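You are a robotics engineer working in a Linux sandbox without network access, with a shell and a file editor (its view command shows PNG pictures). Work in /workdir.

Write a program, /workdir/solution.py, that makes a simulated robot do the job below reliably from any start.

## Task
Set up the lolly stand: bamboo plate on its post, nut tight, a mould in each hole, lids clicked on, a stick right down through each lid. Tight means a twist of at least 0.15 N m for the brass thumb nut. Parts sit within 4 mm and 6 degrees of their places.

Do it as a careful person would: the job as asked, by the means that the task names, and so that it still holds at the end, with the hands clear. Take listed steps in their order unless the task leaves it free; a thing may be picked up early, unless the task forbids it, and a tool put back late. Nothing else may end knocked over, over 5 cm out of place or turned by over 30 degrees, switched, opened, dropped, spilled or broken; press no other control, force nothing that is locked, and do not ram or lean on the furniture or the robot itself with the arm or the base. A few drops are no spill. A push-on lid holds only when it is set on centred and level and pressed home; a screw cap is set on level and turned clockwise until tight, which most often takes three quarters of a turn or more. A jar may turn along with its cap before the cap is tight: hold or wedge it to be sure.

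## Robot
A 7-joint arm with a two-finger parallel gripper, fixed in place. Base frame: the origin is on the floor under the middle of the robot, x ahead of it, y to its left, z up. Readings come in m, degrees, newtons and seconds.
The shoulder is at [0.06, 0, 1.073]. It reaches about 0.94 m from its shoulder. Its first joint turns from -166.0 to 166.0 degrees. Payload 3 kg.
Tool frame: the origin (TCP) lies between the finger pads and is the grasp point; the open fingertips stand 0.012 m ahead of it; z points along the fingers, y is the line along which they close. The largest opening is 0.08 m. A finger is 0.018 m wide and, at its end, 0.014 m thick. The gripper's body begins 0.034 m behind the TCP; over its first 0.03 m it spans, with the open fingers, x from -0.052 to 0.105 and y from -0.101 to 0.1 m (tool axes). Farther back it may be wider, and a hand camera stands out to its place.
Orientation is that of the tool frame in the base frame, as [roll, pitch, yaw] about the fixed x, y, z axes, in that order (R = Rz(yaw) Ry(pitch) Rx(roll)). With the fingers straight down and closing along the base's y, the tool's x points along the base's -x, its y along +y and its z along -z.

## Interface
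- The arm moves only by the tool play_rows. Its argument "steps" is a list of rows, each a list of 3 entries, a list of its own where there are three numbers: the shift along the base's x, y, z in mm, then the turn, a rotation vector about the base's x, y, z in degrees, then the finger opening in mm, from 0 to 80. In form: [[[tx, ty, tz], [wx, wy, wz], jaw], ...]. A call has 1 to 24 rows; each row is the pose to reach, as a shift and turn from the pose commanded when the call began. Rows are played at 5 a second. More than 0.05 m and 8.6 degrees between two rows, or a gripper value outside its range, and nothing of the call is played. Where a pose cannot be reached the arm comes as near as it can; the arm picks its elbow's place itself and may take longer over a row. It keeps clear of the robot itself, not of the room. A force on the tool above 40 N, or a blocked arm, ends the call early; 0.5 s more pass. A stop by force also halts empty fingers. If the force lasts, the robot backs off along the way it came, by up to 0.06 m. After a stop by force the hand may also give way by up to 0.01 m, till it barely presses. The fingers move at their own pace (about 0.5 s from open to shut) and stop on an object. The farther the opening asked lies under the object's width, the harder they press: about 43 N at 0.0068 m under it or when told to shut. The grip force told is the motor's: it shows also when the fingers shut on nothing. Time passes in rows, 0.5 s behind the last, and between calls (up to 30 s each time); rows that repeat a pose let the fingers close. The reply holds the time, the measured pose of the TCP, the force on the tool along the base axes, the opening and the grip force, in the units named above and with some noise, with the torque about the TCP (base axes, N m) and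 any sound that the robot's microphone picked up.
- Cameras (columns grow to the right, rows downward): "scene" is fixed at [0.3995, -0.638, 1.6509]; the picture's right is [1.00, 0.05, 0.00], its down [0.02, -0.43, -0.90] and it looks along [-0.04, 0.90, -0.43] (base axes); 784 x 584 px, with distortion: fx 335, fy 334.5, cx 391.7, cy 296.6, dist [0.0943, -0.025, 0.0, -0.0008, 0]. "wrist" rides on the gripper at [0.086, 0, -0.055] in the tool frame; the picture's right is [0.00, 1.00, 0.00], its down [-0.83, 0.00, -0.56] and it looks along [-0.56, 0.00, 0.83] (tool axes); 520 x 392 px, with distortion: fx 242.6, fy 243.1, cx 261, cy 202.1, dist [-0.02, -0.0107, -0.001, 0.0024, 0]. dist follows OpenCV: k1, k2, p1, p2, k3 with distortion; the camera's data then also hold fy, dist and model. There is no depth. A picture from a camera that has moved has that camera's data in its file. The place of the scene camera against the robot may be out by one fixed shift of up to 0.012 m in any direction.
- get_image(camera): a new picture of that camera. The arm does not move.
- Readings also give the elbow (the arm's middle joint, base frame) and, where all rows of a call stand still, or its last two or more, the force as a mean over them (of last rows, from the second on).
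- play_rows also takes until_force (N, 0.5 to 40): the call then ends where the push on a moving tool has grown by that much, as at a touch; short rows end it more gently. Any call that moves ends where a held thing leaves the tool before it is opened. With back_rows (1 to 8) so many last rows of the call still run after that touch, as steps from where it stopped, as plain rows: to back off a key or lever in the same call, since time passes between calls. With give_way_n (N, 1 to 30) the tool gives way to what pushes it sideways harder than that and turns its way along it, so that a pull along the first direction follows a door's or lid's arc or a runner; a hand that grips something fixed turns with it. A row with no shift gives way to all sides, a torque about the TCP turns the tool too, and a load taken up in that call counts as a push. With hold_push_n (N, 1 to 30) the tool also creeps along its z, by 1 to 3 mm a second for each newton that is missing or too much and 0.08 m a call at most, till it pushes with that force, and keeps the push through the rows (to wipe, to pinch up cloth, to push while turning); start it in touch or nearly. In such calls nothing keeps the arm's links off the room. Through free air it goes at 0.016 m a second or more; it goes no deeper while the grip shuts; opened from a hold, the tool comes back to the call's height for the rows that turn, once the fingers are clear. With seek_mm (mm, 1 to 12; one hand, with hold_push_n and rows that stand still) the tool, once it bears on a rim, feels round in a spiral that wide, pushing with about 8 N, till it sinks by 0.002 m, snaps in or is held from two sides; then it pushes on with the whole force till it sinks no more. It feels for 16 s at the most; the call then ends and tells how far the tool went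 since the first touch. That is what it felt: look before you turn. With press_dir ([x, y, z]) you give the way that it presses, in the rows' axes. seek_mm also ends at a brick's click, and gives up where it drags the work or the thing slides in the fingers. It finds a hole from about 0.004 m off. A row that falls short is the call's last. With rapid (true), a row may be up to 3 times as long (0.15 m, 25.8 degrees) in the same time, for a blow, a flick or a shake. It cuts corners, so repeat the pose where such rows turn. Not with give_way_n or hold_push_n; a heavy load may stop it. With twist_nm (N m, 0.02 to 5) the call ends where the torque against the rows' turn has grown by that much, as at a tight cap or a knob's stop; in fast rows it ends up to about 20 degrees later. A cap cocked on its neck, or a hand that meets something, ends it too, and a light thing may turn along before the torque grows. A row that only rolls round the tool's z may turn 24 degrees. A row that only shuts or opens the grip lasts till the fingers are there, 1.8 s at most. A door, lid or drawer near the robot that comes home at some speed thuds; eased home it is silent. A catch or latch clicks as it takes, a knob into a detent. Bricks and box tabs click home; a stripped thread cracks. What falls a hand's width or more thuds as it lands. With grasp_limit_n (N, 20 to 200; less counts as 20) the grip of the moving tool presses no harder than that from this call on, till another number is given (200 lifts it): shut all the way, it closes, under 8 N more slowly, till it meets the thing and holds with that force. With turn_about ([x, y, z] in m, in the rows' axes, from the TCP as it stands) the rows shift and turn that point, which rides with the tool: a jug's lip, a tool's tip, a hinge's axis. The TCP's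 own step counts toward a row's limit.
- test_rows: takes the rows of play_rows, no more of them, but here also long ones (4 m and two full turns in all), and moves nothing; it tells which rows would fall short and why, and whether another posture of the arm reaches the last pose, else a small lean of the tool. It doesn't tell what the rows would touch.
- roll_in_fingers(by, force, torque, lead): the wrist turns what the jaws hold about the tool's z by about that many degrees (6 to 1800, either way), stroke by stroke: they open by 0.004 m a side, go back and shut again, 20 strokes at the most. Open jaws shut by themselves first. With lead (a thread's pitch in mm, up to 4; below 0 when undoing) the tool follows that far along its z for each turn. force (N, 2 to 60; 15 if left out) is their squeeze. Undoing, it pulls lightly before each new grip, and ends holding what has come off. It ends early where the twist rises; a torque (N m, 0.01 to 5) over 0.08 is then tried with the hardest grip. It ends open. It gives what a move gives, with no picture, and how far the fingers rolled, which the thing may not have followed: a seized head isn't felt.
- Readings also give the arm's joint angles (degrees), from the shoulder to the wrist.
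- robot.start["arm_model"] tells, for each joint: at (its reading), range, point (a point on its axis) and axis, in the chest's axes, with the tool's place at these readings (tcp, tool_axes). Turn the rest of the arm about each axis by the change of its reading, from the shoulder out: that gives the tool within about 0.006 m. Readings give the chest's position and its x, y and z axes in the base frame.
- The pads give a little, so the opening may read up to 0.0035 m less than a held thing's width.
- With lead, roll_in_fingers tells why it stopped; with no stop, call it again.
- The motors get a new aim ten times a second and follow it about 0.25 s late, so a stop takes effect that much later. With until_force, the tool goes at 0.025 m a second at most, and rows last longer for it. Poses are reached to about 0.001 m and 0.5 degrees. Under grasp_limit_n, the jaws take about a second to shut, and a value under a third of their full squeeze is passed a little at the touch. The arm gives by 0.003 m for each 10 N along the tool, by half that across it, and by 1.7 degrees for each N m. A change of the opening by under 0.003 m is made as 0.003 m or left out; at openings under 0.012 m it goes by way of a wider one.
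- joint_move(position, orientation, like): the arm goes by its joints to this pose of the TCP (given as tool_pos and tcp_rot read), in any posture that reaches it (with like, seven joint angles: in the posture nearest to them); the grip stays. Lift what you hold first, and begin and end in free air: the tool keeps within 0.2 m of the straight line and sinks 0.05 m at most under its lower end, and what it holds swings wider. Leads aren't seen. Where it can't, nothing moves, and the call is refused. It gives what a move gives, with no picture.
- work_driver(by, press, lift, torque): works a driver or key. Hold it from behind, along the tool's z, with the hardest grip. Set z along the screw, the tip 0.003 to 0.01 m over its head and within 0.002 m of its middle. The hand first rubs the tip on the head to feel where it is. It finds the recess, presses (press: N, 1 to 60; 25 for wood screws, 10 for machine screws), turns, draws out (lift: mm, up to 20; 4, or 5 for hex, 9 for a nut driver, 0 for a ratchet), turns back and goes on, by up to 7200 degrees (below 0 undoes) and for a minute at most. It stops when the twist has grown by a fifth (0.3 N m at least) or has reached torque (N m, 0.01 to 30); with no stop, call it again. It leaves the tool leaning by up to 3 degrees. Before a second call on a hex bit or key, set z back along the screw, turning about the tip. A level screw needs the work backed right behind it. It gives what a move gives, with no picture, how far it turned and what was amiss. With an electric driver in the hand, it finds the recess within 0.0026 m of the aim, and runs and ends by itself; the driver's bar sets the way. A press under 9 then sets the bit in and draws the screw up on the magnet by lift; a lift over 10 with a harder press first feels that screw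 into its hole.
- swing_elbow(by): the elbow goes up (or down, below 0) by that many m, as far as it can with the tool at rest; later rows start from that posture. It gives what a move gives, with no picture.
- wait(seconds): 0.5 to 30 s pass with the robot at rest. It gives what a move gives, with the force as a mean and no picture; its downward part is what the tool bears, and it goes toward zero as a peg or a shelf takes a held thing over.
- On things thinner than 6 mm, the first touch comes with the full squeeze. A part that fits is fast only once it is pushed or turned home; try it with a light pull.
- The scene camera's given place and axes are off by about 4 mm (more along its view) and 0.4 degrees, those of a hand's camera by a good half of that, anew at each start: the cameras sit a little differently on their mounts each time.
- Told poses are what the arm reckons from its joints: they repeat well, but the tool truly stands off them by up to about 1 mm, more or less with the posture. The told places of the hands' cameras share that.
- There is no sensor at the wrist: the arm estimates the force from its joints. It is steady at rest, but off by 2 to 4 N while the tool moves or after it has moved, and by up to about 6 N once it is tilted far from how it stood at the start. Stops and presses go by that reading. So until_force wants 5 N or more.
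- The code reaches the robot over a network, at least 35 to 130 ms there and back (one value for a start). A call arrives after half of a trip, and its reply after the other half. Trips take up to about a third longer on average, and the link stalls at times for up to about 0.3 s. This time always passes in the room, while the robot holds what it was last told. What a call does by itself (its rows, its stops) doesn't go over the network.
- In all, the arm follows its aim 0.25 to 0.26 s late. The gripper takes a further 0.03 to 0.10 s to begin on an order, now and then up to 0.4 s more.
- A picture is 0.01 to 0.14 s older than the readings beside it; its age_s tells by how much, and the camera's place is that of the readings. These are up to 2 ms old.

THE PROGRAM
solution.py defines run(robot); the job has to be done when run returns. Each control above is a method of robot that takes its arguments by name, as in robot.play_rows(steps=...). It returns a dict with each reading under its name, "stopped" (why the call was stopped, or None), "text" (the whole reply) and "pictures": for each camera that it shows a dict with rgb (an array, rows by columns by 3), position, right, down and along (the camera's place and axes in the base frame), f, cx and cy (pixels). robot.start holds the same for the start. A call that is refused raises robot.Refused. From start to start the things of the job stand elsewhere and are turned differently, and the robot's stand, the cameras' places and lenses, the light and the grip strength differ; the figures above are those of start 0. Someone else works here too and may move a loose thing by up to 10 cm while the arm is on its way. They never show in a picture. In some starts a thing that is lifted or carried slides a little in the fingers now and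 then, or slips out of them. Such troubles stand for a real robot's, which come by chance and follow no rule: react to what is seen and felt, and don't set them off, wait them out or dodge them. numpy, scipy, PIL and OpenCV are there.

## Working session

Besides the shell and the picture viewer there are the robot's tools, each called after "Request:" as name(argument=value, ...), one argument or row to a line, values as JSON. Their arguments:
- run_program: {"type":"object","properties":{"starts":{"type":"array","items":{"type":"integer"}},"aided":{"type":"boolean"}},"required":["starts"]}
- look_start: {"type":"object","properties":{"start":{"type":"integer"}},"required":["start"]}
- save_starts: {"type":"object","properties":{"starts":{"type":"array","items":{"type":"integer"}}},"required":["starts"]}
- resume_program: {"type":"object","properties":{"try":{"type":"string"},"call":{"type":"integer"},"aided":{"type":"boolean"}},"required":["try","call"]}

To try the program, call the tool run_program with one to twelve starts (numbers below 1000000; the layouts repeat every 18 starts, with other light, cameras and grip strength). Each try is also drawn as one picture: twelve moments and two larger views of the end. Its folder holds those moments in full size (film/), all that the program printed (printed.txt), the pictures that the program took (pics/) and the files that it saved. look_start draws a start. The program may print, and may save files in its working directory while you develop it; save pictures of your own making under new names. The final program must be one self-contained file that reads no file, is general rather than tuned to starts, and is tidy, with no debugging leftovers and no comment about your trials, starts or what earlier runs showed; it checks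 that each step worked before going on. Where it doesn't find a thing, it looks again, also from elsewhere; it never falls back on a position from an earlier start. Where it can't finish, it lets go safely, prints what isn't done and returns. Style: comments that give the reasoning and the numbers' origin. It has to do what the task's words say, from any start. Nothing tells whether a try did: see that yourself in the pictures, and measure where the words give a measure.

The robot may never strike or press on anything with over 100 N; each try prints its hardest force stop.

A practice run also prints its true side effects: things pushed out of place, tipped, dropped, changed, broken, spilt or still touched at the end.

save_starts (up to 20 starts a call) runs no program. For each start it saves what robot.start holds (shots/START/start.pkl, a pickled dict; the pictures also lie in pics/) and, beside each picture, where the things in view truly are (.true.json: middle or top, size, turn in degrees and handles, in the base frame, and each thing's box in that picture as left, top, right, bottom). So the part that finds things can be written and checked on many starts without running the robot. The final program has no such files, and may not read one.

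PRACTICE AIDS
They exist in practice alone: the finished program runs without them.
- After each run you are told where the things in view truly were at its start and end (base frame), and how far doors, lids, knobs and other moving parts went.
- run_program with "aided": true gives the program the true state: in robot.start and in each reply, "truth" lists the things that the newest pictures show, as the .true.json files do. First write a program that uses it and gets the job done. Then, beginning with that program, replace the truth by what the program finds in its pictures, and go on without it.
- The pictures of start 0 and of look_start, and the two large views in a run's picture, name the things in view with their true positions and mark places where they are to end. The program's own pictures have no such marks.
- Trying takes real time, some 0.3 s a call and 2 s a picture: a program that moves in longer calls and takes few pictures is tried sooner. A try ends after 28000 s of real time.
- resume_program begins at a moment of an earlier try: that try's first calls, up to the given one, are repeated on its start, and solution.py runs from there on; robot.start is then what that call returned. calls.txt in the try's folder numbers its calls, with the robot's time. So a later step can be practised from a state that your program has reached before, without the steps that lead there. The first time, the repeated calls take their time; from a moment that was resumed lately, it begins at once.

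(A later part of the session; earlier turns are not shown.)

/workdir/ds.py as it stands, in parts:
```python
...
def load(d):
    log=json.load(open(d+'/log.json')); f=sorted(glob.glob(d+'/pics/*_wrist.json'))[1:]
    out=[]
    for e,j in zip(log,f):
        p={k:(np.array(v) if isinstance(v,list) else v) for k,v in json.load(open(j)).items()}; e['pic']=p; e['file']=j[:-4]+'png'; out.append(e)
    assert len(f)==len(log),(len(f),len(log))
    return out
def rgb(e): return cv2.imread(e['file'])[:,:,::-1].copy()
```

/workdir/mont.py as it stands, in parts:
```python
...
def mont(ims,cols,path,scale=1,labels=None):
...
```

View /workdir/v/a.png

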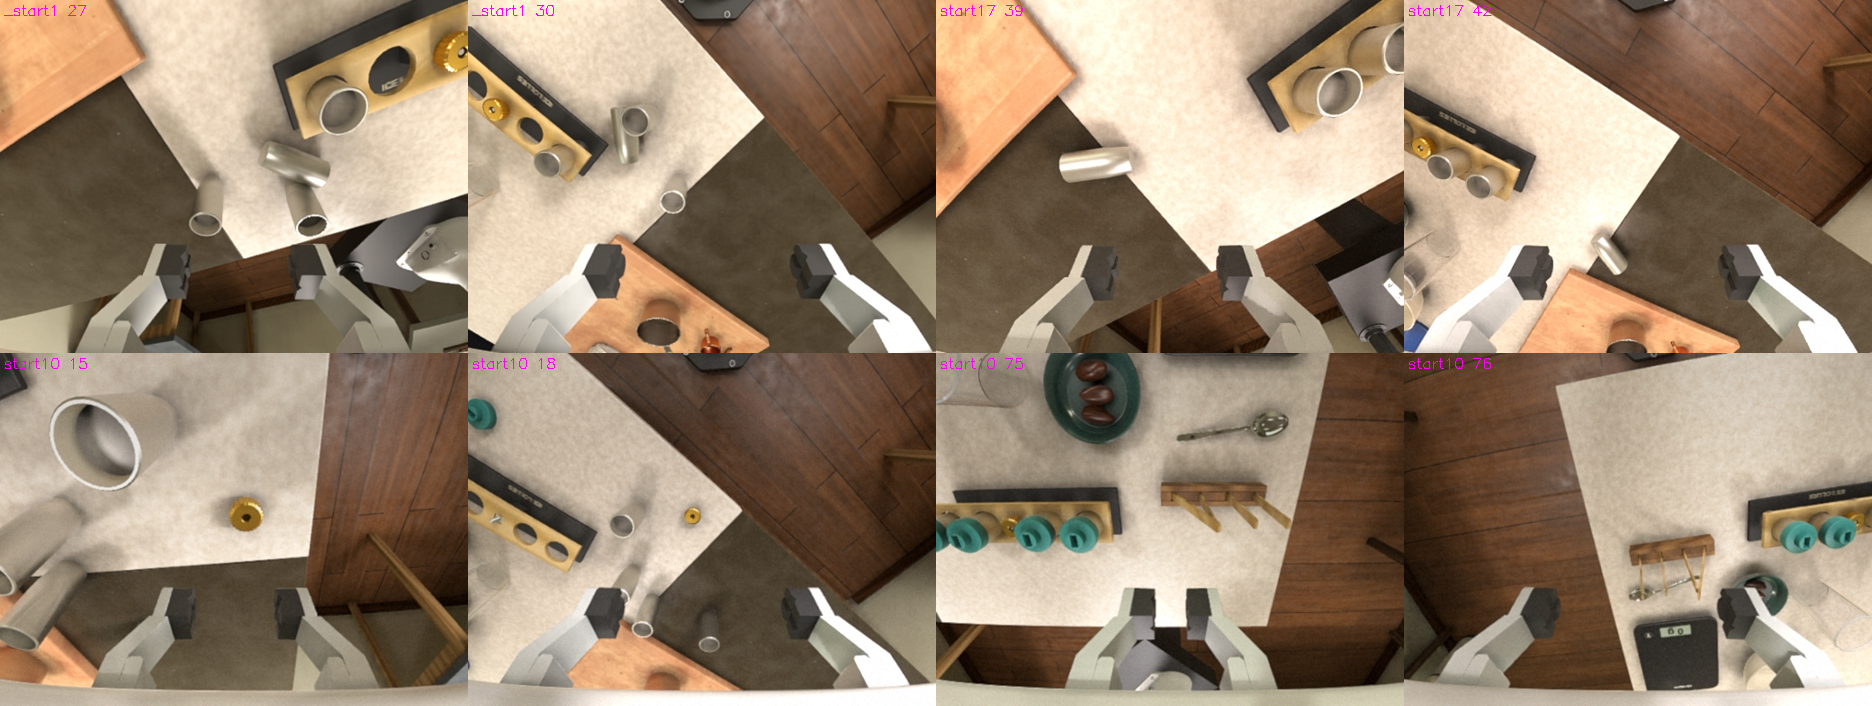

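```bash
cd /workdir && ls && ls src runs && cat src/a_base.py
```

```text
cal0.npy
ds.py
ls_starts.py
m.py
meas.py
meas2.py
mech.py
mont.py
pics
runs
shots
slides.py
solution.py
src
start0
starts.txt
v
runs:
002_start0
003_start0
004_start0
005_start0
006_start0
007_start5
008_start5
009_start1
009_start10
009_start15
009_start17
009_start2
009_start3

src:
a_base.py
b_arm.py
x_reach.py
x_truthjob.py
"""Sets up the lolly stand: plate, nut, four moulds, four lids, four sticks.

All measuring is done with the wrist camera, whose mounting is first calibrated on the
plate. Every part goes through the same cycle: look, plan a grasp that also suits the
placing, look again from close by, grip, measure the part in the hand, measure its place,
lower it by feel, and check the result. A cycle that fails begins again with a fresh look.

Lengths are in metres and angles in degrees unless a name says otherwise.
"""
from dataclasses import dataclass
from functools import cached_property, lru_cache

import cv2
import numpy as np
from scipy import ndimage
from scipy.spatial.transform import Rotation

# ---------------------------------------------------------------------------- the kit
# Measured sizes of the parts. A part's frame has its origin in the middle of its foot,
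# z up its axis and x along its length (plate, stand), slot (lid) or width (stick).
WORKTOP = 0.900                          # standard height of a kitchen worktop
BASE = (0.244, 0.072, 0.010)             # the stand's dark foot
POST_WIDTH, SHOULDER, STUD_TOP = 0.022, 0.046, 0.067
PLATE = (0.240, 0.054, 0.008)
HOLES, HOLE_RADIUS = (-0.093, -0.042, 0.042, 0.093), 0.0182
NUT_RADIUS, NUT_HEIGHT, PITCH = 0.0135, 0.015, 0.001     # M6 thread
MOULD_RADIUS, MOULD_HEIGHT, MOULD_FLOOR = 0.0175, 0.078, 0.004
LID_RADIUS, LID_HEIGHT, LID_OVERLAP = 0.021, 0.022, 0.008
STICK = (0.010, 0.003, 0.125)
RACK, RACK_FLOOR = (0.144, 0.028, 0.034), 0.004
GLASS_RADIUS, GLASS_HEIGHT = 0.036, 0.109                # a tumbler, to be kept clear of

# Height of each part's foot over the stand's foot, once it is home.
SEAT = {"plate": SHOULDER, "nut": SHOULDER + PLATE[2], "mould": BASE[2],
        "lid": BASE[2] + MOULD_HEIGHT - LID_OVERLAP, "stick": BASE[2] + MOULD_FLOOR}
GRIP_WIDTH = {"plate": PLATE[1], "nut": 2 * NUT_RADIUS, "mould": 2 * MOULD_RADIUS,
              "lid": 2 * LID_RADIUS, "stick": STICK[1]}
UP = np.array([0.0, 0.0, 1.0])


class Setback(Exception):
    """A step did not work; it may be tried again after a fresh look."""


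# ---------------------------------------------------------------------------- geometry
def turn(vector):
    """Rotation matrix of a rotation vector in degrees."""
    return cv2.Rodrigues(np.radians(np.asarray(vector, float)))[0]


def turn_vector(matrix):
    return Rotation.from_matrix(matrix).as_rotvec(degrees=True)


def turn_between(a, b):
    """The least rotation that takes the unit vector a to b."""
    axis = np.cross(a, b)
    return turn(unit(axis) * np.degrees(np.arctan2(np.linalg.norm(axis), np.dot(a, b))))


def unit(v):
    return v / np.maximum(np.linalg.norm(v, axis=-1, keepdims=True), 1e-12)


def wrap(angle, period=360.0):
    return (angle + period / 2) % period - period / 2


def bearing(v):
    return np.degrees(np.arctan2(v[1], v[0]))


def apart(a, b):
    """Distance of two points as seen from above."""
    return np.hypot(a[0] - b[0], a[1] - b[1])


@dataclass(eq=False)
class Pose:
    p: np.ndarray
    R: np.ndarray

    def __matmul__(self, other):
        return Pose(self.p + self.R @ other.p, self.R @ other.R)

    def __call__(self, points):
        return np.asarray(points) @ self.R.T + self.p

    def inverse(self):
        return Pose(-self.R.T @ self.p, self.R.T)

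    def shifted(self, by):
        return Pose(self.p + by, self.R)

    def raised(self, by):
        return self.shifted(by * UP)

    @property
    def yaw(self):
        return bearing(self.R[:, 0])

    @property
    def lean(self):
        return np.degrees(np.arccos(np.clip(self.R[2, 2], -1, 1)))


def upright(x=0.0, y=0.0, z=0.0, yaw=0.0):
    return Pose(np.array([x, y, z], float), turn([0, 0, yaw]))


def hand_axes(heading, tilt=0.0):
    """Fingers down, the camera facing along heading; a positive tilt raises the camera."""
    return turn([0, 0, heading]) @ turn([0, 180 + tilt, 0])


def circle(radius, z, count=36):
    a = np.arange(count) * 2 * np.pi / count
    return np.c_[radius * np.cos(a), radius * np.sin(a), np.full(count, z)]


def box(x, y, z, step=np.inf):
    """Points on a box with these ranges, at most step apart (its corners by default)."""
    axes = [np.linspace(lo, hi, 2 + int(abs(hi - lo) / step)) for lo, hi in (x, y, z)]
    points = np.stack(np.meshgrid(*axes), -1).reshape(-1, 3)
    return points[((points == points.min(0)) | (points == points.max(0))).any(1)]


def slab(size):
    return box((-size[0] / 2, size[0] / 2), (-size[1] / 2, size[1] / 2), (0, size[2]))
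```

```bash
cd /workdir && cat src/b_arm.py
```

```text
# ---------------------------------------------------------------------------- the arm
class Arm:
    """Absolute moves on top of play_rows, whose rows count from the commanded pose."""

    ROW_SHIFT, ROW_TURN, ROW_ROLL, MAX_ROWS = 0.045, 8.0, 22.0, 24   # inside the row limits
    REACH_MARGIN = 0.008        # at full stretch the elbow may lock the wrong way

    def __init__(self, robot):
        self.robot = robot
        self.reading = robot.start
        self.aim = self.pose
        self.jaw = min(0.08, self.opening)
        self.loaded = False
        model = robot.start["arm_model"]
        points, tcp = np.array(model["point"]), np.array(model["tcp"])
        self.shoulder = points[1] + robot.start["chest position"]
        self.stretch = sum(np.linalg.norm(points[3] - points[i]) for i in (1, 5))
        self.hand_length = np.dot(tcp - points[5], model["axis"][6])
        self.wrist_offset = np.linalg.norm(np.cross(tcp - points[5], model["axis"][6]))
        self.roll_range = model["range"][6]

    @property
    def pose(self):
        axes = Rotation.from_euler("xyz", self.reading["tcp_rot"], degrees=True).as_matrix()
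        return Pose(np.array(self.reading["tool_pos"]), axes)

    @property
    def opening(self):
        return self.reading["opening"]

    def heard(self, *sounds):
        lines = [s for s in self.reading["text"].splitlines() if s.startswith("heard")]
        return any(sound in line for line in lines for sound in sounds)

    def wrist(self, pose):
        """The wrist's centre: it lies beside the tool's axis, on the shoulder's side."""
        z = pose.R[:, 2]
        behind = pose.p - self.hand_length * z
        out = behind - self.shoulder
        return behind - self.wrist_offset * unit(out - z * np.dot(out, z))

    def spare_reach(self, pose):
        return self.stretch - np.linalg.norm(self.wrist(pose) - self.shoulder)

    def split(self, pose):
        """A pose's heading, wound the way the last joint allows, and its lean as a vector.

        With the fingers down that joint reads the bearing of the tool less its heading.
        """
        lean = turn_between(-UP, pose.R[:, 2])
        heading = bearing(-(lean.T @ pose.R)[:, 0])
        middle = bearing(pose.p - self.shoulder) - np.mean(self.roll_range)
        return middle + wrap(heading - middle), turn([0, 0, -heading]) @ turn_vector(lean)

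    def spare_roll(self, pose):
        """How far the last joint would stand from its nearer limit."""
        inward = pose.R.T @ (self.wrist(pose) - pose.p)
        low, high = self.roll_range
        return (high - low) / 2 - abs(wrap(-bearing(inward) - (low + high) / 2))

    def reaches(self, pose):
        return self.spare_reach(pose) > self.REACH_MARGIN and self.spare_roll(pose) > 12

    def drawn_in(self, pose):
        """The pose, moved level towards the shoulder till the arm can stretch to it."""
        while self.spare_reach(pose) < self.REACH_MARGIN / 2:
            pose = pose.shifted(0.001 * unit((self.shoulder - pose.p) * [1, 1, 0]))
        return pose

    def between(self, start, end, step):
        """Rows on the straight line from start to end, turning the way the wrist can."""
        (h0, lean0), (h1, lean1) = self.split(start), self.split(end)
        angle = np.hypot(h1 - h0, np.linalg.norm(lean1 - lean0))
        count = 1 + int(max(np.linalg.norm(end.p - start.p) / step, angle / self.ROW_TURN))
        while True:
            poses = [Pose(start.p + t * (end.p - start.p),
                          turn([0, 0, h0 + t * (h1 - h0)]) @ turn(lean0 + t * (lean1 - lean0))
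                          @ hand_axes(0)) for t in np.linspace(0, 1, count + 1)]
            if all(np.linalg.norm(turn_vector(b.R @ a.R.T)) <= self.ROW_TURN
                   for a, b in zip(poses, poses[1:])):
                return poses[1:]
            count += 1

    def play(self, poses, **options):
        """Plays poses as rows. Returns why the arm stopped early, or None."""
        for first in range(0, len(poses), self.MAX_ROWS):
            part = poses[first:first + self.MAX_ROWS]
            rows = [[(1000 * (q.p - self.aim.p)).tolist(),
                     turn_vector(q.R @ self.aim.R.T).tolist(), 1000 * self.jaw] for q in part]
            self.reading = self.robot.play_rows(steps=rows, **options)
            self.aim = self.pose if self.reading["stopped"] else part[-1]
            if self.reading["stopped"]:
                return self.reading["stopped"]
        return None

    def move(self, *stations, step=ROW_SHIFT):
        """Moves through free air and makes sure that the tool arrived."""
        poses = []
        for start, end in zip((self.aim,) + stations, stations):
            poses += self.between(start, end, step) + [end]     # the repeat keeps corners sharp
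        stopped = self.play([self.drawn_in(pose) for pose in poses])
        if stopped:
            raise Setback(f"a move ended early ({stopped})")
        if np.linalg.norm(self.pose.p - self.aim.p) > 0.004:
            self.aim = self.pose
            raise Setback("the arm fell short of its aim")

    def feel(self, end, force=6.0, step=0.003):
        """Moves straight to end, or till the push has grown by force. True at a touch."""
        start = self.aim
        stopped = self.play(self.between(start, end, step), until_force=force)
        if stopped:
            # After a touch the commanded pose lies on the line, as far as the tool got.
            way = unit(end.p - start.p)
            self.aim = Pose(start.p + way * np.dot(self.pose.p - start.p, way), end.R)
        return bool(stopped)

    def set_jaw(self, opening):
        self.jaw = float(np.clip(opening, 0, 0.08))
        self.play([self.aim] * 3)       # the fingers may begin up to 0.5 s late


# ---------------------------------------------------------------------------- clearance
@dataclass(eq=False)
class Block:
    """An upright obstacle: a rectangle of these half sizes, grown by radius, up to top."""
    pose: Pose
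    top: float
    radius: float = 0.0
    half: tuple = (0.0, 0.0)

    def distance(self, points):
        flat = np.abs((points - self.pose.p) @ self.pose.R[:, :2]) - self.half
        side = np.linalg.norm(np.maximum(flat, 0), axis=1) - self.radius
        over = points[:, 2] - self.top
        return np.where((side > 0) & (over > 0), np.hypot(side, over), np.maximum(side, over))


def finger(opening, side, step=np.inf):
    """A finger in the tool frame: 14 mm thick at its end, twice that at its root."""
    points = box((-0.0095, 0.0095), (0, 0.014), (-0.034, 0.012), step)
    points[:, 1] = side * (opening / 2 + points[:, 1] * (1 + (0.012 - points[:, 2]) / 0.046))
    return points


@lru_cache(maxsize=None)
def hand_points(opening):
    """The hand's surface in the tool frame, after its data sheet and its look."""
    return np.vstack([
        finger(opening, 1, 0.006), finger(opening, -1, 0.006),
        box((-0.023, 0.023), (-0.102, 0.102), (-0.060, -0.034), 0.010),     # body, lower part
        box((-0.033, 0.033), (-0.104, 0.104), (-0.130, -0.060), 0.016),     # body, upper part
        box((0.033, 0.112), (-0.020, 0.020), (-0.095, -0.044), 0.012),      # camera and strut
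        box((-0.055, -0.033), (-0.030, 0.030), (-0.100, -0.048), 0.012),    # box at the back
        box((-0.050, 0.050), (-0.080, 0.080), (-0.260, -0.130), 0.030)])    # last link


def clearance(points, blocks):
    """Least distance of the points from the blocks; what is over 0.03 m is all the same."""
    least = 0.03
    for block in blocks:
        low = points[points[:, 2] < block.top + max(least, 0)]
        if len(low):
            least = min(least, block.distance(low).min())
    return least
```

```bash
cd /workdir && cat src/x_truthjob.py; cat ds.py mont.py
```

```text
import pickle, json
NAMES={'lolly stand':'stand','bamboo plate':'plate','brass thumb nut':'nut','lolly mould':'mould','slotted lid':'lid','lolly stick':'stick','drinking glass':'glass'}
HEIGHT={'stand':STUD_TOP,'plate':.008,'nut':.015,'mould':.078,'lid':.022,'stick':.125,'glass':.109}
def blocks_of(kind,pose):
    z=pose.p[2]
    if kind=='stand': return [Block(pose,z+.01,0,(.122,.036)),Block(pose,z+SHOULDER,0,(.011,.011)),Block(pose,z+STUD_TOP,.006)]
    if kind=='plate': return [Block(pose,z+.008,0,(.12,.027))]
    if kind=='stick': return [Block(pose,z+.125,0,(.005,.0015)),Block(pose,.935,0,(.015,.02))]
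    return [Block(pose,z+HEIGHT[kind],{'nut':.0135,'mould':.0175,'lid':.021,'glass':.036}[kind])]
class TJ:
    def __init__(s,robot):
        s.r=robot; s.a=Arm(robot); s.log=[]; s.things={}; s.take(robot.start['truth'])
    def take(s,truth):
        s.now=[]
        for t in truth:
            k=NAMES.get(t['name'])
            if k: s.now.append((k,upright(*t['centre'][:2],t['centre'][2]-HEIGHT[k]/2,t['yaw']),t))
        for k in HEIGHT:
            new=[q for kk,q,t in s.now if kk==k and t['tilt']<15]
            old=[q for q in s.things.get(k,[]) if all(apart(q.p,n.p)>.012 for n in new)]
            s.things[k]=(new+old)[:4 if k in('mould','lid','stick') else 1]
    def shot(s,tag):
        r=s.r.get_image(camera='wrist'); s.take(r['truth'])
        s.log.append(dict(tag=tag,truth=r['truth'],tool_pos=s.a.reading['tool_pos'],tcp_rot=s.a.reading['tcp_rot'],opening=s.a.opening))
        json.dump(s.log,open('log.json','w'))
    def blocks(s,skip=None):
        return [b for k,v in s.things.items() for q in v if q.p[2]<.99 and not(skip and k==skip[0] and apart(q.p,skip[1].p)<.012) for b in blocks_of(k,q)]
    def cost(s,hand,jaw,lift,blocks):
        a=s.a
        if not(a.reaches(hand) and a.reaches(hand.raised(lift))): return np.inf
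        c=clearance(hand(hand_points(jaw)),[b for b in blocks if apart(b.pose.p,hand.p)<.3])
        return (max(0,.012-c)/.004)**2+(100 if c<.001 else 0)+(max(0,.04-a.spare_reach(hand.raised(lift)))/.015)**2+max(0,35-a.spare_roll(hand))/15
    def plan(s,kind,pose,targets):
        B=s.blocks((kind,pose)); jaw=GRIP_WIDTH[kind]+.012
        lift={'plate':.08,'nut':.09,'mould':.12,'lid':.1,'stick':.14}[kind]; lift2={'plate':.03,'nut':.03,'mould':.09,'lid':.04,'stick':.13}[kind]
        c=[]
        for tilt in {'plate':[0],'nut':[0],'mould':[0,10,20,30,40],'lid':[0,10,20],'stick':[0,10,20,30]}[kind]:
            tip=.012*np.cos(np.radians(tilt))+.009*np.sin(np.radians(tilt))+.0018
            z={'mould':.069,'stick':.117}.get(kind,tip)
            for h in (np.arange(0,360,{'plate':180,'stick':180}.get(kind,10))):
                for off in ([0,.015,-.015,.03,-.03,.045,-.045] if kind=='plate' else [0]):
                    g=Pose(np.array([off,0,z]),hand_axes(h,tilt))
                    c.append((s.cost(pose@g,jaw,lift,B)+tilt/15+abs(off)/.03+abs(s.a.split(pose@g)[0]-s.a.split(s.a.aim)[0])/300,g))
        c.sort(key=lambda x:x[0]); best=(np.inf,)
        for k,g in c:
            if k>=best[0]: break
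            for t in targets:
                kk=k+s.cost(t@g,jaw-.004,lift2,[b for b in B if b.top>(t@g).p[2]-.0125 and apart(b.pose.p,t.p)>.01])+abs(s.a.split(t@g)[0]-s.a.split(pose@g)[0])/300
                if kk<best[0]: best=(kk,g,t)
        if best[0]==np.inf: raise Setback('no plan')
        print(kind,'plan',round(best[0],1),np.round(s.a.split(pose@best[1])[0]),np.round(s.a.split(best[2]@best[1])[0]),np.round(s.a.split(pose@best[1])[1]),best[1].p.round(3))
        return best[1],best[2],lift,lift2
    def travel(s,to,z):
        a=s.a; st=[]
        for q in (a.aim,to):
            q=q.raised(max(0,z-q.p[2]))
            while a.spare_reach(q)<.006: q=q.shifted(-.005*unit((q.p-a.shoulder)*[1,1,0]))
            st.append(q)
        a.move(*st,to)
    def inhand(s,kind,tag):
        s.shot(tag); h=s.a.pose
        k,q,t=min([x for x in s.now if x[0]==kind],key=lambda x:np.linalg.norm(np.array(x[2]['centre'])-h.p+[0,0,.05 if kind=='stick' else 0]))
        print('  ',tag,np.round(1000*h.inverse()(t['centre'])),t['tilt'],s.a.opening,s.a.reading['grasp_force'],s.a.reading['time_s'])
        s.things[kind]=[x for x in s.things[kind] if x is not q]
        return h.inverse()@q
    def do(s,kind,x):
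        a=s.a; st=s.things['stand'][0]
        free=[q for q in s.things[kind] if q.p[2]<.907]
        if not free: raise Setback('none free')
        pose=min(free,key=lambda q:apart(q.p,st.p)); pose=upright(*pose.p[:2],.904 if kind=='stick' else .9,pose.yaw)
        yaws={'plate':[0,180],'lid':[90,270],'stick':[90,270]}.get(kind,range(0,360,15))
        g,t,lift,lift2=s.plan(kind,pose,[st@upright(x,0,SEAT[kind]+.9-st.p[2],y) for y in yaws]); rel=st.inverse()@t
        a.jaw=.08
        s.travel((pose@g).raised(.05),1.08); s.shot(kind+' pre')
        new=min([q for k,q,_ in s.now if k==kind],key=lambda q:apart(q.p,pose.p))
        if apart(new.p,pose.p)>.004:
            s.things[kind]=[q for q in s.things[kind] if apart(q.p,pose.p)>.003]
            raise Setback(f'MOVED {pose.p} {new.p} {pose.yaw} {new.yaw}')
        a.jaw=GRIP_WIDTH[kind]+.012; a.move((pose@g).raised(.03),pose@g,step=.015); a.set_jaw(0); s.inhand(kind,kind+' grip')
        if abs(a.opening-GRIP_WIDTH[kind]+.001)>.0015: raise Setback('missed')
        a.move((pose@g).raised(lift)); s.inhand(kind,kind+' lifted')
        over=(t@g).raised(lift2)
        s.travel(over.shifted(.07*unit((pose.p-t.p)*[1,1,0])) if kind=='plate' else over,{'plate':1.01,'nut':1.02,'mould':1.09,'lid':1.06,'stick':1.17}[kind]); h=s.inhand(kind,kind+' over')
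        t=s.things['stand'][0]@rel
        end=t@g; d=t.p-(end@h).p
        if np.linalg.norm(d)>.0012: end=end.shifted(d)
        a.move(end.raised({'plate':.026,'nut':.018,'mould':.05,'lid':.014,'stick':.094}[kind])); s.inhand(kind,kind+' mouth')
        a.feel(end.raised(-.006),step=.004); print('   down',np.round((a.pose.p-end.p)*1000,1),(a.reading['stopped'] or '')[:60])
        if kind=='nut':
            for i in range(12):
                h0=a.split(a.aim)[0]; n=int((119-12-a.reading['joint angles'][6])/22)
                stop=None
                if n>0:
                    a.reading=s.r.play_rows(steps=[[[0,0,0],[0,0,-22.*(j+1)],0] for j in range(n)],twist_nm=.35); stop=a.reading['stopped']
                    a.aim=Pose(a.aim.p,a.pose.R if stop else turn([0,0,-22.*n])@a.aim.R)
                print('   stroke',n,a.reading['joint angles'][6],a.reading['tool_pos'],a.reading['tcp_rot'],a.reading['ft_force'],stop and stop[:70])
                a.set_jaw(.038)
                if stop: break
                a.move(Pose(np.r_[t.p[:2],max(.968,a.aim.p[2]-n*22/360*.001)],hand_axes(a.split(a.aim)[0])))
                n=int((a.reading['joint angles'][6]+209-12)/22)
                a.reading=s.r.play_rows(steps=[[[0,0,0],[0,0,22.*(j+1)],38] for j in range(n)]); a.aim=Pose(a.aim.p,turn([0,0,22.*n])@a.aim.R)
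                a.set_jaw(0)
        elif a.pose.p[2]-end.p[2]>.004:
            a.play([a.aim]*3,hold_push_n=8,seek_mm=4,press_dir=[0,0,-1]); a.aim=a.pose; print('   SEEK',np.round((a.pose.p-end.p)*1000,1),a.reading['text'].split('\n')[-2:])
        if kind=='lid':
            q=a.aim; a.feel(q.raised(-.018),30,.002); print('   press',np.round((a.pose.p-end.p)*1000,1),a.reading['ft_force'],a.heard('snap'),bool(a.reading['stopped'])); a.play(a.between(a.aim,q,.01))
        a.set_jaw(GRIP_WIDTH[kind]+.010); a.move(end.raised(.04)); s.shot(kind+' placed')
        k,q,tt=min([x for x in s.now if x[0]==kind],key=lambda x:apart(x[1].p,t.p)); print('   placed',np.round((q.p-t.p)*1000,1),tt['tilt'])
    def survey(s):
        a=s.a; c=(s.things['stand'][0].p+s.things['plate'][0].p)/2-a.shoulder; a.jaw=.08
        for d in (-25,0,25):
            az=bearing(c)+d; r=min(.62,np.hypot(*c[:2]))
            s.travel(Pose(np.r_[a.shoulder[:2]+r*turn([0,0,az])[:2,0],1.17],hand_axes(az,12)),1.15); s.shot('survey')
import sys
def run(robot):
    sys.stdout=open('out.txt','w',buffering=1)
    s=TJ(robot); a=s.a
    s.shot('start'); s.survey()
    p=s.things['plate'][0]; az=bearing(p.p-a.shoulder); h=az+wrap(p.yaw+90-az,180)
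    for d in (0,90,170):
        s.travel(Pose(np.r_[p.p[:2],1.06],hand_axes(h+d)),1.06); s.shot('calib')
    for kind,xs in (('plate',[0]),('nut',[0]),('mould',HOLES),('lid',HOLES),('stick',HOLES)):
        for x in xs:
            for k in range(2):
                try: s.do(kind,x); break
                except Setback as e:
                    print('SETBACK',kind,e,a.reading['time_s'],a.reading['tool_pos'],a.opening,[l for l in a.reading['text'].split('\n') if not l.startswith(('time_s','tool_pos','tcp_rot','elbow','chest','opening','grasp_force','moment'))])
                    a.set_jaw(GRIP_WIDTH[kind]+.012); s.shot('setback'); a.move(a.aim.raised(.03)); s.survey()
                    print('   NOW',[(t['centre'],t['tilt']) for k,q,t in s.now if k==kind])
    s.survey()
import json,glob,cv2,numpy as np
def load(d):
    log=json.load(open(d+'/log.json')); f=sorted(glob.glob(d+'/pics/*_wrist.json'))[1:]
    out=[]
    for e,j in zip(log,f):
        p={k:(np.array(v) if isinstance(v,list) else v) for k,v in json.load(open(j)).items()}; e['pic']=p; e['file']=j[:-4]+'png'; out.append(e)
    assert len(f)==len(log),(len(f),len(log))
    return out
def rgb(e): return cv2.imread(e['file'])[:,:,::-1].copy()
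import sys,cv2,numpy as np
def mont(ims,cols,path,scale=1,labels=None):
    ims=[cv2.resize(np.ascontiguousarray(i),None,fx=scale,fy=scale,interpolation=cv2.INTER_CUBIC) for i in ims]
    ims=[i if i.ndim==3 else np.dstack([i]*3) for i in ims]
    h=max(i.shape[0] for i in ims); w=max(i.shape[1] for i in ims)
    ims=[cv2.copyMakeBorder(i,0,h-i.shape[0],0,w-i.shape[1],0) for i in ims]
    for k,i in enumerate(ims): cv2.putText(i,str(labels[k] if labels else k),(3,15),0,0.5,(255,0,255),1)
    while len(ims)%cols: ims.append(np.zeros_like(ims[0]))
    cv2.imwrite(path,np.vstack([np.hstack(ims[i:i+cols]) for i in range(0,len(ims),cols)])[:,:,::-1])
```

```bash
cd /workdir && cat meas.py; python -c "
import ds
L=ds.load('runs/009_start2')
print([e['tag'] for e in L])
print(L[1]['pic']); print(L[1]['truth'])
"; head -c 3000 starts.txt
```

```text
import pickle,numpy as np,cv2
from scipy.spatial.transform import Rotation as Rot
from scipy.optimize import least_squares
from scipy.ndimage import map_coordinates
from mont import mont
o=pickle.load(open('runs/002_start0/ex.pkl','rb'))
P=[r['pictures']['wrist'] for n,r in o]
def cam(p,c):
    R=np.array([p['right'],p['down'],p['along']]).T
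    return p['position']+R@c[:3],R@Rot.from_rotvec(c[3:6]).as_matrix()
def proj(p,X,c):
    C,R=cam(p,c); q=(X-C)@R
    x,y=q[...,0]/q[...,2],q[...,1]/q[...,2]; k1,k2,p1,p2,k3=p['dist']; r=x*x+y*y
    g=1+k1*r+k2*r*r
    s=1+(c[6] if len(c)>6 else 0)
    return np.stack([s*p['f']*(x*g+2*p1*x*y+p2*(r+2*x*x))+p['cx'],s*p['fy']*(y*g+p1*(r+2*y*y)+2*p2*x*y)+p['cy']],-1)
def plate(d):
    L,W,a,b,r,s=d
    pts=[];nr=[];kind=[]
    for t in np.linspace(-.95,.95,40):
        for sg in(-1,1): pts.append([t*L/2,sg*W/2]);nr.append([0,sg]);kind.append(0)
    for t in np.linspace(-.85,.85,12):
        for sg in(-1,1): pts.append([sg*L/2,t*W/2]);nr.append([sg,0]);kind.append(0)
    for x in(-b,-a,a,b):
        for t in np.arange(32)*np.pi/16: pts.append([x+r*np.cos(t),r*np.sin(t)]);nr.append([-np.cos(t),-np.sin(t)]);kind.append(1)
    for t in np.linspace(-.6,.6,4):
        for sg in(-1,1):
            pts.append([sg*s/2,t*s/2]);nr.append([-sg,0]);pts.append([t*s/2,sg*s/2]);nr.append([0,-sg]);kind+=[2,2]
    return np.array(pts),np.array(nr),np.array(kind)
def world(x,p,vis=None):
    pts,nr,kind=plate([.24,*x[10:15]]); a=x[9]; R=np.array([[np.cos(a),-np.sin(a)],[np.sin(a),np.cos(a)]])
    w=pts@R.T+x[7:9]; n=nr@R.T
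    if vis is None: vis=((p['position'][:2]-w)*n).sum(1)>0
    return np.c_[w,np.where(vis,.908,.908)],np.c_[n,0*n[:,0]],vis,kind
if __name__=='__main__':
  x=np.r_[np.zeros(7),.427,.414,np.radians(-49),.054,.042,.09,.0185,.013]
  use=[0,1,2,3,4,5,6,8,9,10]
  for it,rng in enumerate([8,5,3,2,2]):
    obs=[]
    for i in use:
        p=P[i]; X,N,vis,kind=world(x,p); u=proj(p,X,x[:7]); T=np.cross(N,[0,0,1]); t=proj(p,X+1e-4*T,x[:7])-u; t/=np.linalg.norm(t,axis=1)[:,None]
        n=np.c_[t[:,1],-t[:,0]]; n*=np.sign(((proj(p,X+1e-4*N,x[:7])-u)*n).sum(1))[:,None]
        im=p['rgb'].astype(float); f=(im[...,0]+im[...,1])/2-1.15*im[...,2]
        s=np.arange(-rng,rng+.01,.25); q=u[:,None]+s[None,:,None]*n[:,None]
        S=lambda q:map_coordinates(f,[q[...,1],q[...,0]],order=3)
        g=S(q-n[:,None])-S(q+n[:,None]); k=g.argmax(1)
        ok=(g.max(1)>18)&(k>0)&(k<len(s)-1)&(u[:,0]>5)&(u[:,0]<515)&(u[:,1]>5)&(u[:,1]<268)
        obs.append((p,vis,ok,u+s[k][:,None]*n,n))
    def res(x): return np.concatenate([((proj(p,world(x,p,vis)[0],x[:7])-m)*n).sum(1)[ok] for p,vis,ok,m,n in obs]+[x[6:7]*1e5])
    r=least_squares(res,x,loss='soft_l1',f_scale=.4,x_scale=1e-3); x=r.x
    print(len(r.fun),np.std(r.fun),np.round(x*1000,2))
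  for p,vis,ok,m,n in obs:
    rr=least_squares(lambda y:((proj(p,world(np.r_[x[:7],y[:3],x[10:]],p,vis)[0]+[0,0,y[3]],x[:7])-m)*n).sum(1)[ok],np.r_[x[7:10],0],x_scale=1e-3,loss='soft_l1',f_scale=.4)
    print(ok.sum(),np.round((rr.x-np.r_[x[7:10],0])*1000,2),rr.fun.std())
  np.save('cal0.npy',x)
  def pp(p,y): 
    q=dict(p); q['cx']=p['cx']+y[0]*1000; q['cy']=p['cy']+y[1]*1000; q['dist']=p['dist']+np.r_[y[2:6],0]; q['fy']=p['fy']*(1+y[6]); return q
  def res2(z):
    x=z[:15]; return np.concatenate([((proj(pp(p,z[15:]),world(x,p,vis)[0],x[:7])-m)*n).sum(1)[ok]+np.where(vis,z[22],z[23])[ok]*1000 for p,vis,ok,m,n in obs]+[z[15:22]*W])
  for W in (1e5,0.01):
    r=least_squares(res2,np.r_[x,np.zeros(9)],loss='soft_l1',f_scale=.3,x_scale=1e-3); np.set_printoptions(suppress=True,linewidth=200); print(r.fun.std(),np.round(r.x*1000,2))
  ims=[]
  for p,vis,ok,m,n in [obs[i] for i in (5,6,7,8)]:
    im=cv2.resize(p['rgb'],None,fx=3,fy=3,interpolation=cv2.INTER_CUBIC); u=proj(p,world(x,p,vis)[0],x[:7]); d=((m-u)*n).sum(1)
    for a,b in zip(u[ok],(u+n*d[:,None]*6)[ok]): cv2.line(im,tuple(np.round(a*3+1).astype(int)),tuple(np.round(b*3+1).astype(int)),(0,0,255),1); cv2.circle(im,tuple(np.round(a*3+1).astype(int)),1,(255,0,0))
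    ims.append(im[400:850] if len(ims)!=1 else im[550:1000])
  mont(ims,1,'v/a.png')
['start', 'survey', 'survey', 'survey', 'calib', 'calib', 'calib', 'plate pre', 'plate grip', 'plate lifted', 'plate over', 'plate mouth', 'plate placed', 'nut pre', 'nut grip', 'nut lifted', 'nut over', 'nut mouth', 'nut placed', 'mould pre', 'mould grip', 'mould lifted', 'mould over', 'mould mouth', 'mould placed', 'mould pre', 'mould grip', 'mould lifted', 'mould over', 'mould mouth', 'mould placed', 'mould pre', 'mould grip', 'mould lifted', 'mould over', 'mould mouth', 'mould placed', 'mould pre', 'mould grip', 'mould lifted', 'mould over', 'mould mouth', 'mould placed', 'lid pre', 'lid grip', 'lid lifted', 'lid over', 'lid mouth', 'lid placed', 'lid pre', 'lid grip', 'lid lifted', 'lid over', 'lid mouth', 'lid placed', 'lid pre', 'lid grip', 'lid lifted', 'lid over', 'lid mouth', 'lid placed', 'lid pre', 'lid grip', 'lid lifted', 'lid over', 'lid mouth', 'lid placed', 'stick pre', 'stick grip', 'stick lifted', 'stick over', 'stick mouth', 'stick placed', 'stick pre', 'stick grip', 'stick lifted', 'stick over', 'stick mouth', 'stick placed', 'stick pre', 'stick grip', 'stick lifted', 'stick over', 'stick mouth', 'stick placed', 'stick pre', 'stick grip', 'stick lifted', 'stick over', 'stick mouth', 'stick placed', 'survey', 'survey', 'survey']
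{'position': array([0.2964, 0.2925, 1.241 ]), 'right': array([-0.7811,  0.6245,  0.0015]), 'down': array([0.5784, 0.7226, 0.3787]), 'along': array([ 0.2353,  0.2966, -0.9255]), 'f': 242.6, 'cx': 261.0, 'cy': 202.1, 'fy': 243.1, 'dist': array([-0.02  , -0.0107, -0.001 ,  0.0024,  0.    ]), 'model': 'radial', 'age_s': 0.028}
[{'name': 'lolly stand', 'centre': [0.153, 0.527, 0.933], 'size': [0.244, 0.072, 0.067], 'yaw': -22.0, 'tilt': 0, 'foot_top_z': [0.9, 0.967]}, {'name': 'bamboo plate', 'centre': [0.182, 0.345, 0.904], 'size': [0.24, 0.054, 0.008], 'yaw': 0.0, 'tilt': 0, 'foot_top_z': [0.9, 0.908]}, {'name': 'lolly mould', 'centre': [-0.039, 0.453, 0.939], 'size': [0.035, 0.035, 0.078], 'yaw': -1.0, 'tilt': 0, 'foot_top_z': [0.9, 0.978]}, {'name': 'lolly stick', 'centre': [0.452, 0.555, 0.967], 'size': [0.01, 0.003, 0.125], 'yaw': 90.0, 'tilt': 1, 'foot_top_z': [0.904, 1.029]}, {'name': 'lolly mould', 'centre': [-0.079, 0.377, 0.939], 'size': [0.035, 0.035, 0.078], 'yaw': 21.0, 'tilt': 0, 'foot_top_z': [0.9, 0.978]}, {'name': 'lolly stick', 'centre': [0.42, 0.555, 0.967], 'size': [0.01, 0.003, 0.125], 'yaw': 90.0, 'tilt': 1, 'foot_top_z': [0.904, 1.029]}, {'name': 'lolly mould', 'centre': [0.001, 0.719, 0.939], 'size': [0.035, 0.035, 0.078], 'yaw': -13.0, 'tilt': 0, 'foot_top_z': [0.9, 0.978]}, {'name': 'lolly stick', 'centre': [0.38, 0.555, 0.967], 'size': [0.01, 0.003, 0.125], 'yaw': 90.0, 'tilt': 1, 'foot_top_z': [0.904, 1.029]}, {'name': 'lolly mould', 'centre': [-0.034, 0.517, 0.939], 'size': [0.035, 0.035, 0.078], 'yaw': 75.0, 'tilt': 0, 'foot_top_z': [0.9, 0.978]}, {'name': 'lolly stick', 'centre': [0.344, 0.555, 0.967], 'size': [0.01, 0.003, 0.125], 'yaw': 90.0, 'tilt': 1, 'foot_top_z': [0.904, 1.029]}, {'name': 'brass thumb nut', 'centre': [0.122, 0.41, 0.907],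 'size': [0.027, 0.027, 0.015], 'yaw': -4.0, 'tilt': 0, 'foot_top_z': [0.9, 0.915]}, {'name': 'slotted lid', 'centre': [0.362, 0.363, 0.911], 'size': [0.042, 0.042, 0.022], 'yaw': 8.0, 'tilt': 0, 'foot_top_z': [0.9, 0.922]}, {'name': 'slotted lid', 'centre': [0.446, 0.401, 0.911], 'size': [0.042, 0.042, 0.022], 'yaw': -19.0, 'tilt': 0, 'foot_top_z': [0.9, 0.922]}, {'name': 'slotted lid', 'centre': [0.347, 0.459, 0.911], 'size': [0.042, 0.042, 0.022], 'yaw': 0.0, 'tilt': 0, 'foot_top_z': [0.9, 0.922]}, {'name': 'slotted lid', 'centre': [0.407, 0.469, 0.911], 'size': [0.042, 0.042, 0.022], 'yaw': 9.0, 'tilt': 0, 'foot_top_z': [0.9, 0.922]}, {'name': 'teaspoon', 'centre': [0.42, 0.635, 0.907], 'size': [0.14, 0.029, 0.014], 'yaw': 8.0, 'tilt': 0, 'foot_top_z': [0.9, 0.914], 'handles': [[0.401, 0.632, 0.907]]}]
== 0 [0.0482, 0.3819, 1.1662] [-179.9, 0.0, -179.9] [0.0, 0.0001, 1.0731] [67.2, -34.5, 19.7, 135.6, 11.2, 77.6, 81.1] cam [ 0.3995 -0.638   1.6509] [-0.0415  0.9021 -0.4296] 335.0 (584, 784, 3) 242.6 (392, 520, 3) radial
    bamboo plate [0.427, 0.414, 0.904] [0.24, 0.054, 0.008] -49.0 0 [0.9, 0.908] {}
    brass thumb nut [0.303, 0.428, 0.907] [0.027, 0.027, 0.015] -86.0 0 [0.9, 0.915] {}
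    lolly mould [0.25, 0.513, 0.939] [0.035, 0.035, 0.078] -85.0 0 [0.9, 0.978] {}
    lolly mould [0.274, 0.661, 0.939] [0.035, 0.035, 0.078] -71.0 0 [0.9, 0.978] {}
    lolly mould [0.38, 0.614, 0.939] [0.035, 0.035, 0.078] -54.0 0 [0.9, 0.978] {}
    lolly mould [0.408, 0.694, 0.939] [0.035, 0.035, 0.078] -12.0 0 [0.9, 0.978] {}
    lolly stand [0.493, 0.485, 0.933] [0.244, 0.072, 0.067] -44.0 0 [0.9, 0.967] {}
    lolly stick [0.748, 0.32, 0.967] [0.01, 0.003, 0.125] 45.0 1 [0.904, 1.029] {}
    lolly stick [0.724, 0.344, 0.967] [0.01, 0.003, 0.125] 45.0 1 [0.904, 1.029] {}
    lolly stick [0.697, 0.371, 0.967] [0.01, 0.003, 0.125] 45.0 1 [0.904, 1.029] {}
    lolly stick [0.671, 0.397, 0.967] [0.01, 0.003, 0.125] 45.0 1 [0.904, 1.029] {}
    slotted lid [0.575, 0.28, 0.911] [0.042, 0.042, 0.022] -50.0 0 [0.9, 0.922] {}
    slotted lid [0.547, 0.209, 0.911] [0.042, 0.042, 0.022] -54.0 0 [0.9, 0.922] {}
    slotted lid [0.629, 0.349, 0.911] [0.042, 0.042, 0.022] -57.0 0 [0.9, 0.922] {}
    slotted lid [0.643, 0.231, 0.911] [0.042, 0.042, 0.022] -60.0 0 [0.9, 0.922] {}
== 1 [0.3356, 0.3293, 1.2497] [-180.0, 0.0, -180.0] [-0.0, -0.0002, 1.073] [44.6, -22.9, 4.3, 116.1, 1.7, 86.8, 48.5] cam [ 0.3949 -0.4892  1.6508] [-0.3853  0.8177 -0.4277] 395.8 (584, 784, 3) 242.6 (392, 520, 3) radial
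    bamboo plate [0.26, 0.429, 0.904] [0.24, 0.054, 0.008] -41.0 0 [0.9, 0.908] {}
    brass thumb nut [0.036, 0.627, 0.907] [0.027, 0.027, 0.015] 36.0 0 [0.9, 0.915] {}
    dried date [0.501, 0.563, 0.915] [0.04, 0.02, 0.017] -50.0 10 [0.903, 0.927] {}
    lolly mould [0.145, 0.576, 0.939] [0.035, 0.035, 0.078] -83.0 0 [0.9, 0.978] {}
    lolly mould [0.107, 0.682, 0.939] [0.035, 0.035, 0.078] -29.0 0 [0.9, 0.978] {}
    lolly mould [0.362, 0.707, 0.939] [0.035, 0.035, 0.078] -44.0 0 [0.9, 0.978] {}
    lolly mould [0.194, 0.68, 0.939] [0.035, 0.035, 0.078] -119.0 0 [0.9, 0.978] {}
    lolly stand [0.324, 0.559, 0.933] [0.244, 0.072, 0.067] -45.0 0 [0.9, 0.967] {}
    lolly stick [0.571, 0.355, 0.967] [0.01, 0.003, 0.125] 45.0 1 [0.904, 1.029] {}
    lolly stick [0.548, 0.379, 0.967] [0.01, 0.003, 0.125] 45.0 1 [0.904, 1.029] {}
    lolly stick [0.52, 0.406, 0.967] [0.01, 0.003, 0.125] 45.0 1 [0.904, 1.029] {}
    lolly stick [0.495, 0.432, 0.967] [0.01, 0.003, 0.125] 45.0 1 [0.904, 1.029] {}
    slotted lid [0.374, 0.307, 0.911] [0.042, 0.042, 0.022] -49.0 0 [0.9, 0.922] {}
    slotted lid [0.407, 0.21, 0.911] [0.042, 0.042, 0.022] -51.0 0 [0.9, 0.922] {}
    slotted lid [0.423, 0.36, 0.911] [0.042, 0.042, 0.022] -63.0 0 [0.9, 0.922] {}
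    slotted lid [0.484, 0.288, 0.911] 
```

```bash
cd /workdir && python -c "
import ds,mont
L=ds.load('runs/009_start2')
idx=list(range(0,16))
mont.mont([ds.rgb(L[i]) for i in idx],4,'v/m.png',0.9,[L[i]['tag'] for i in idx])
"
```

```text
(no output)
```

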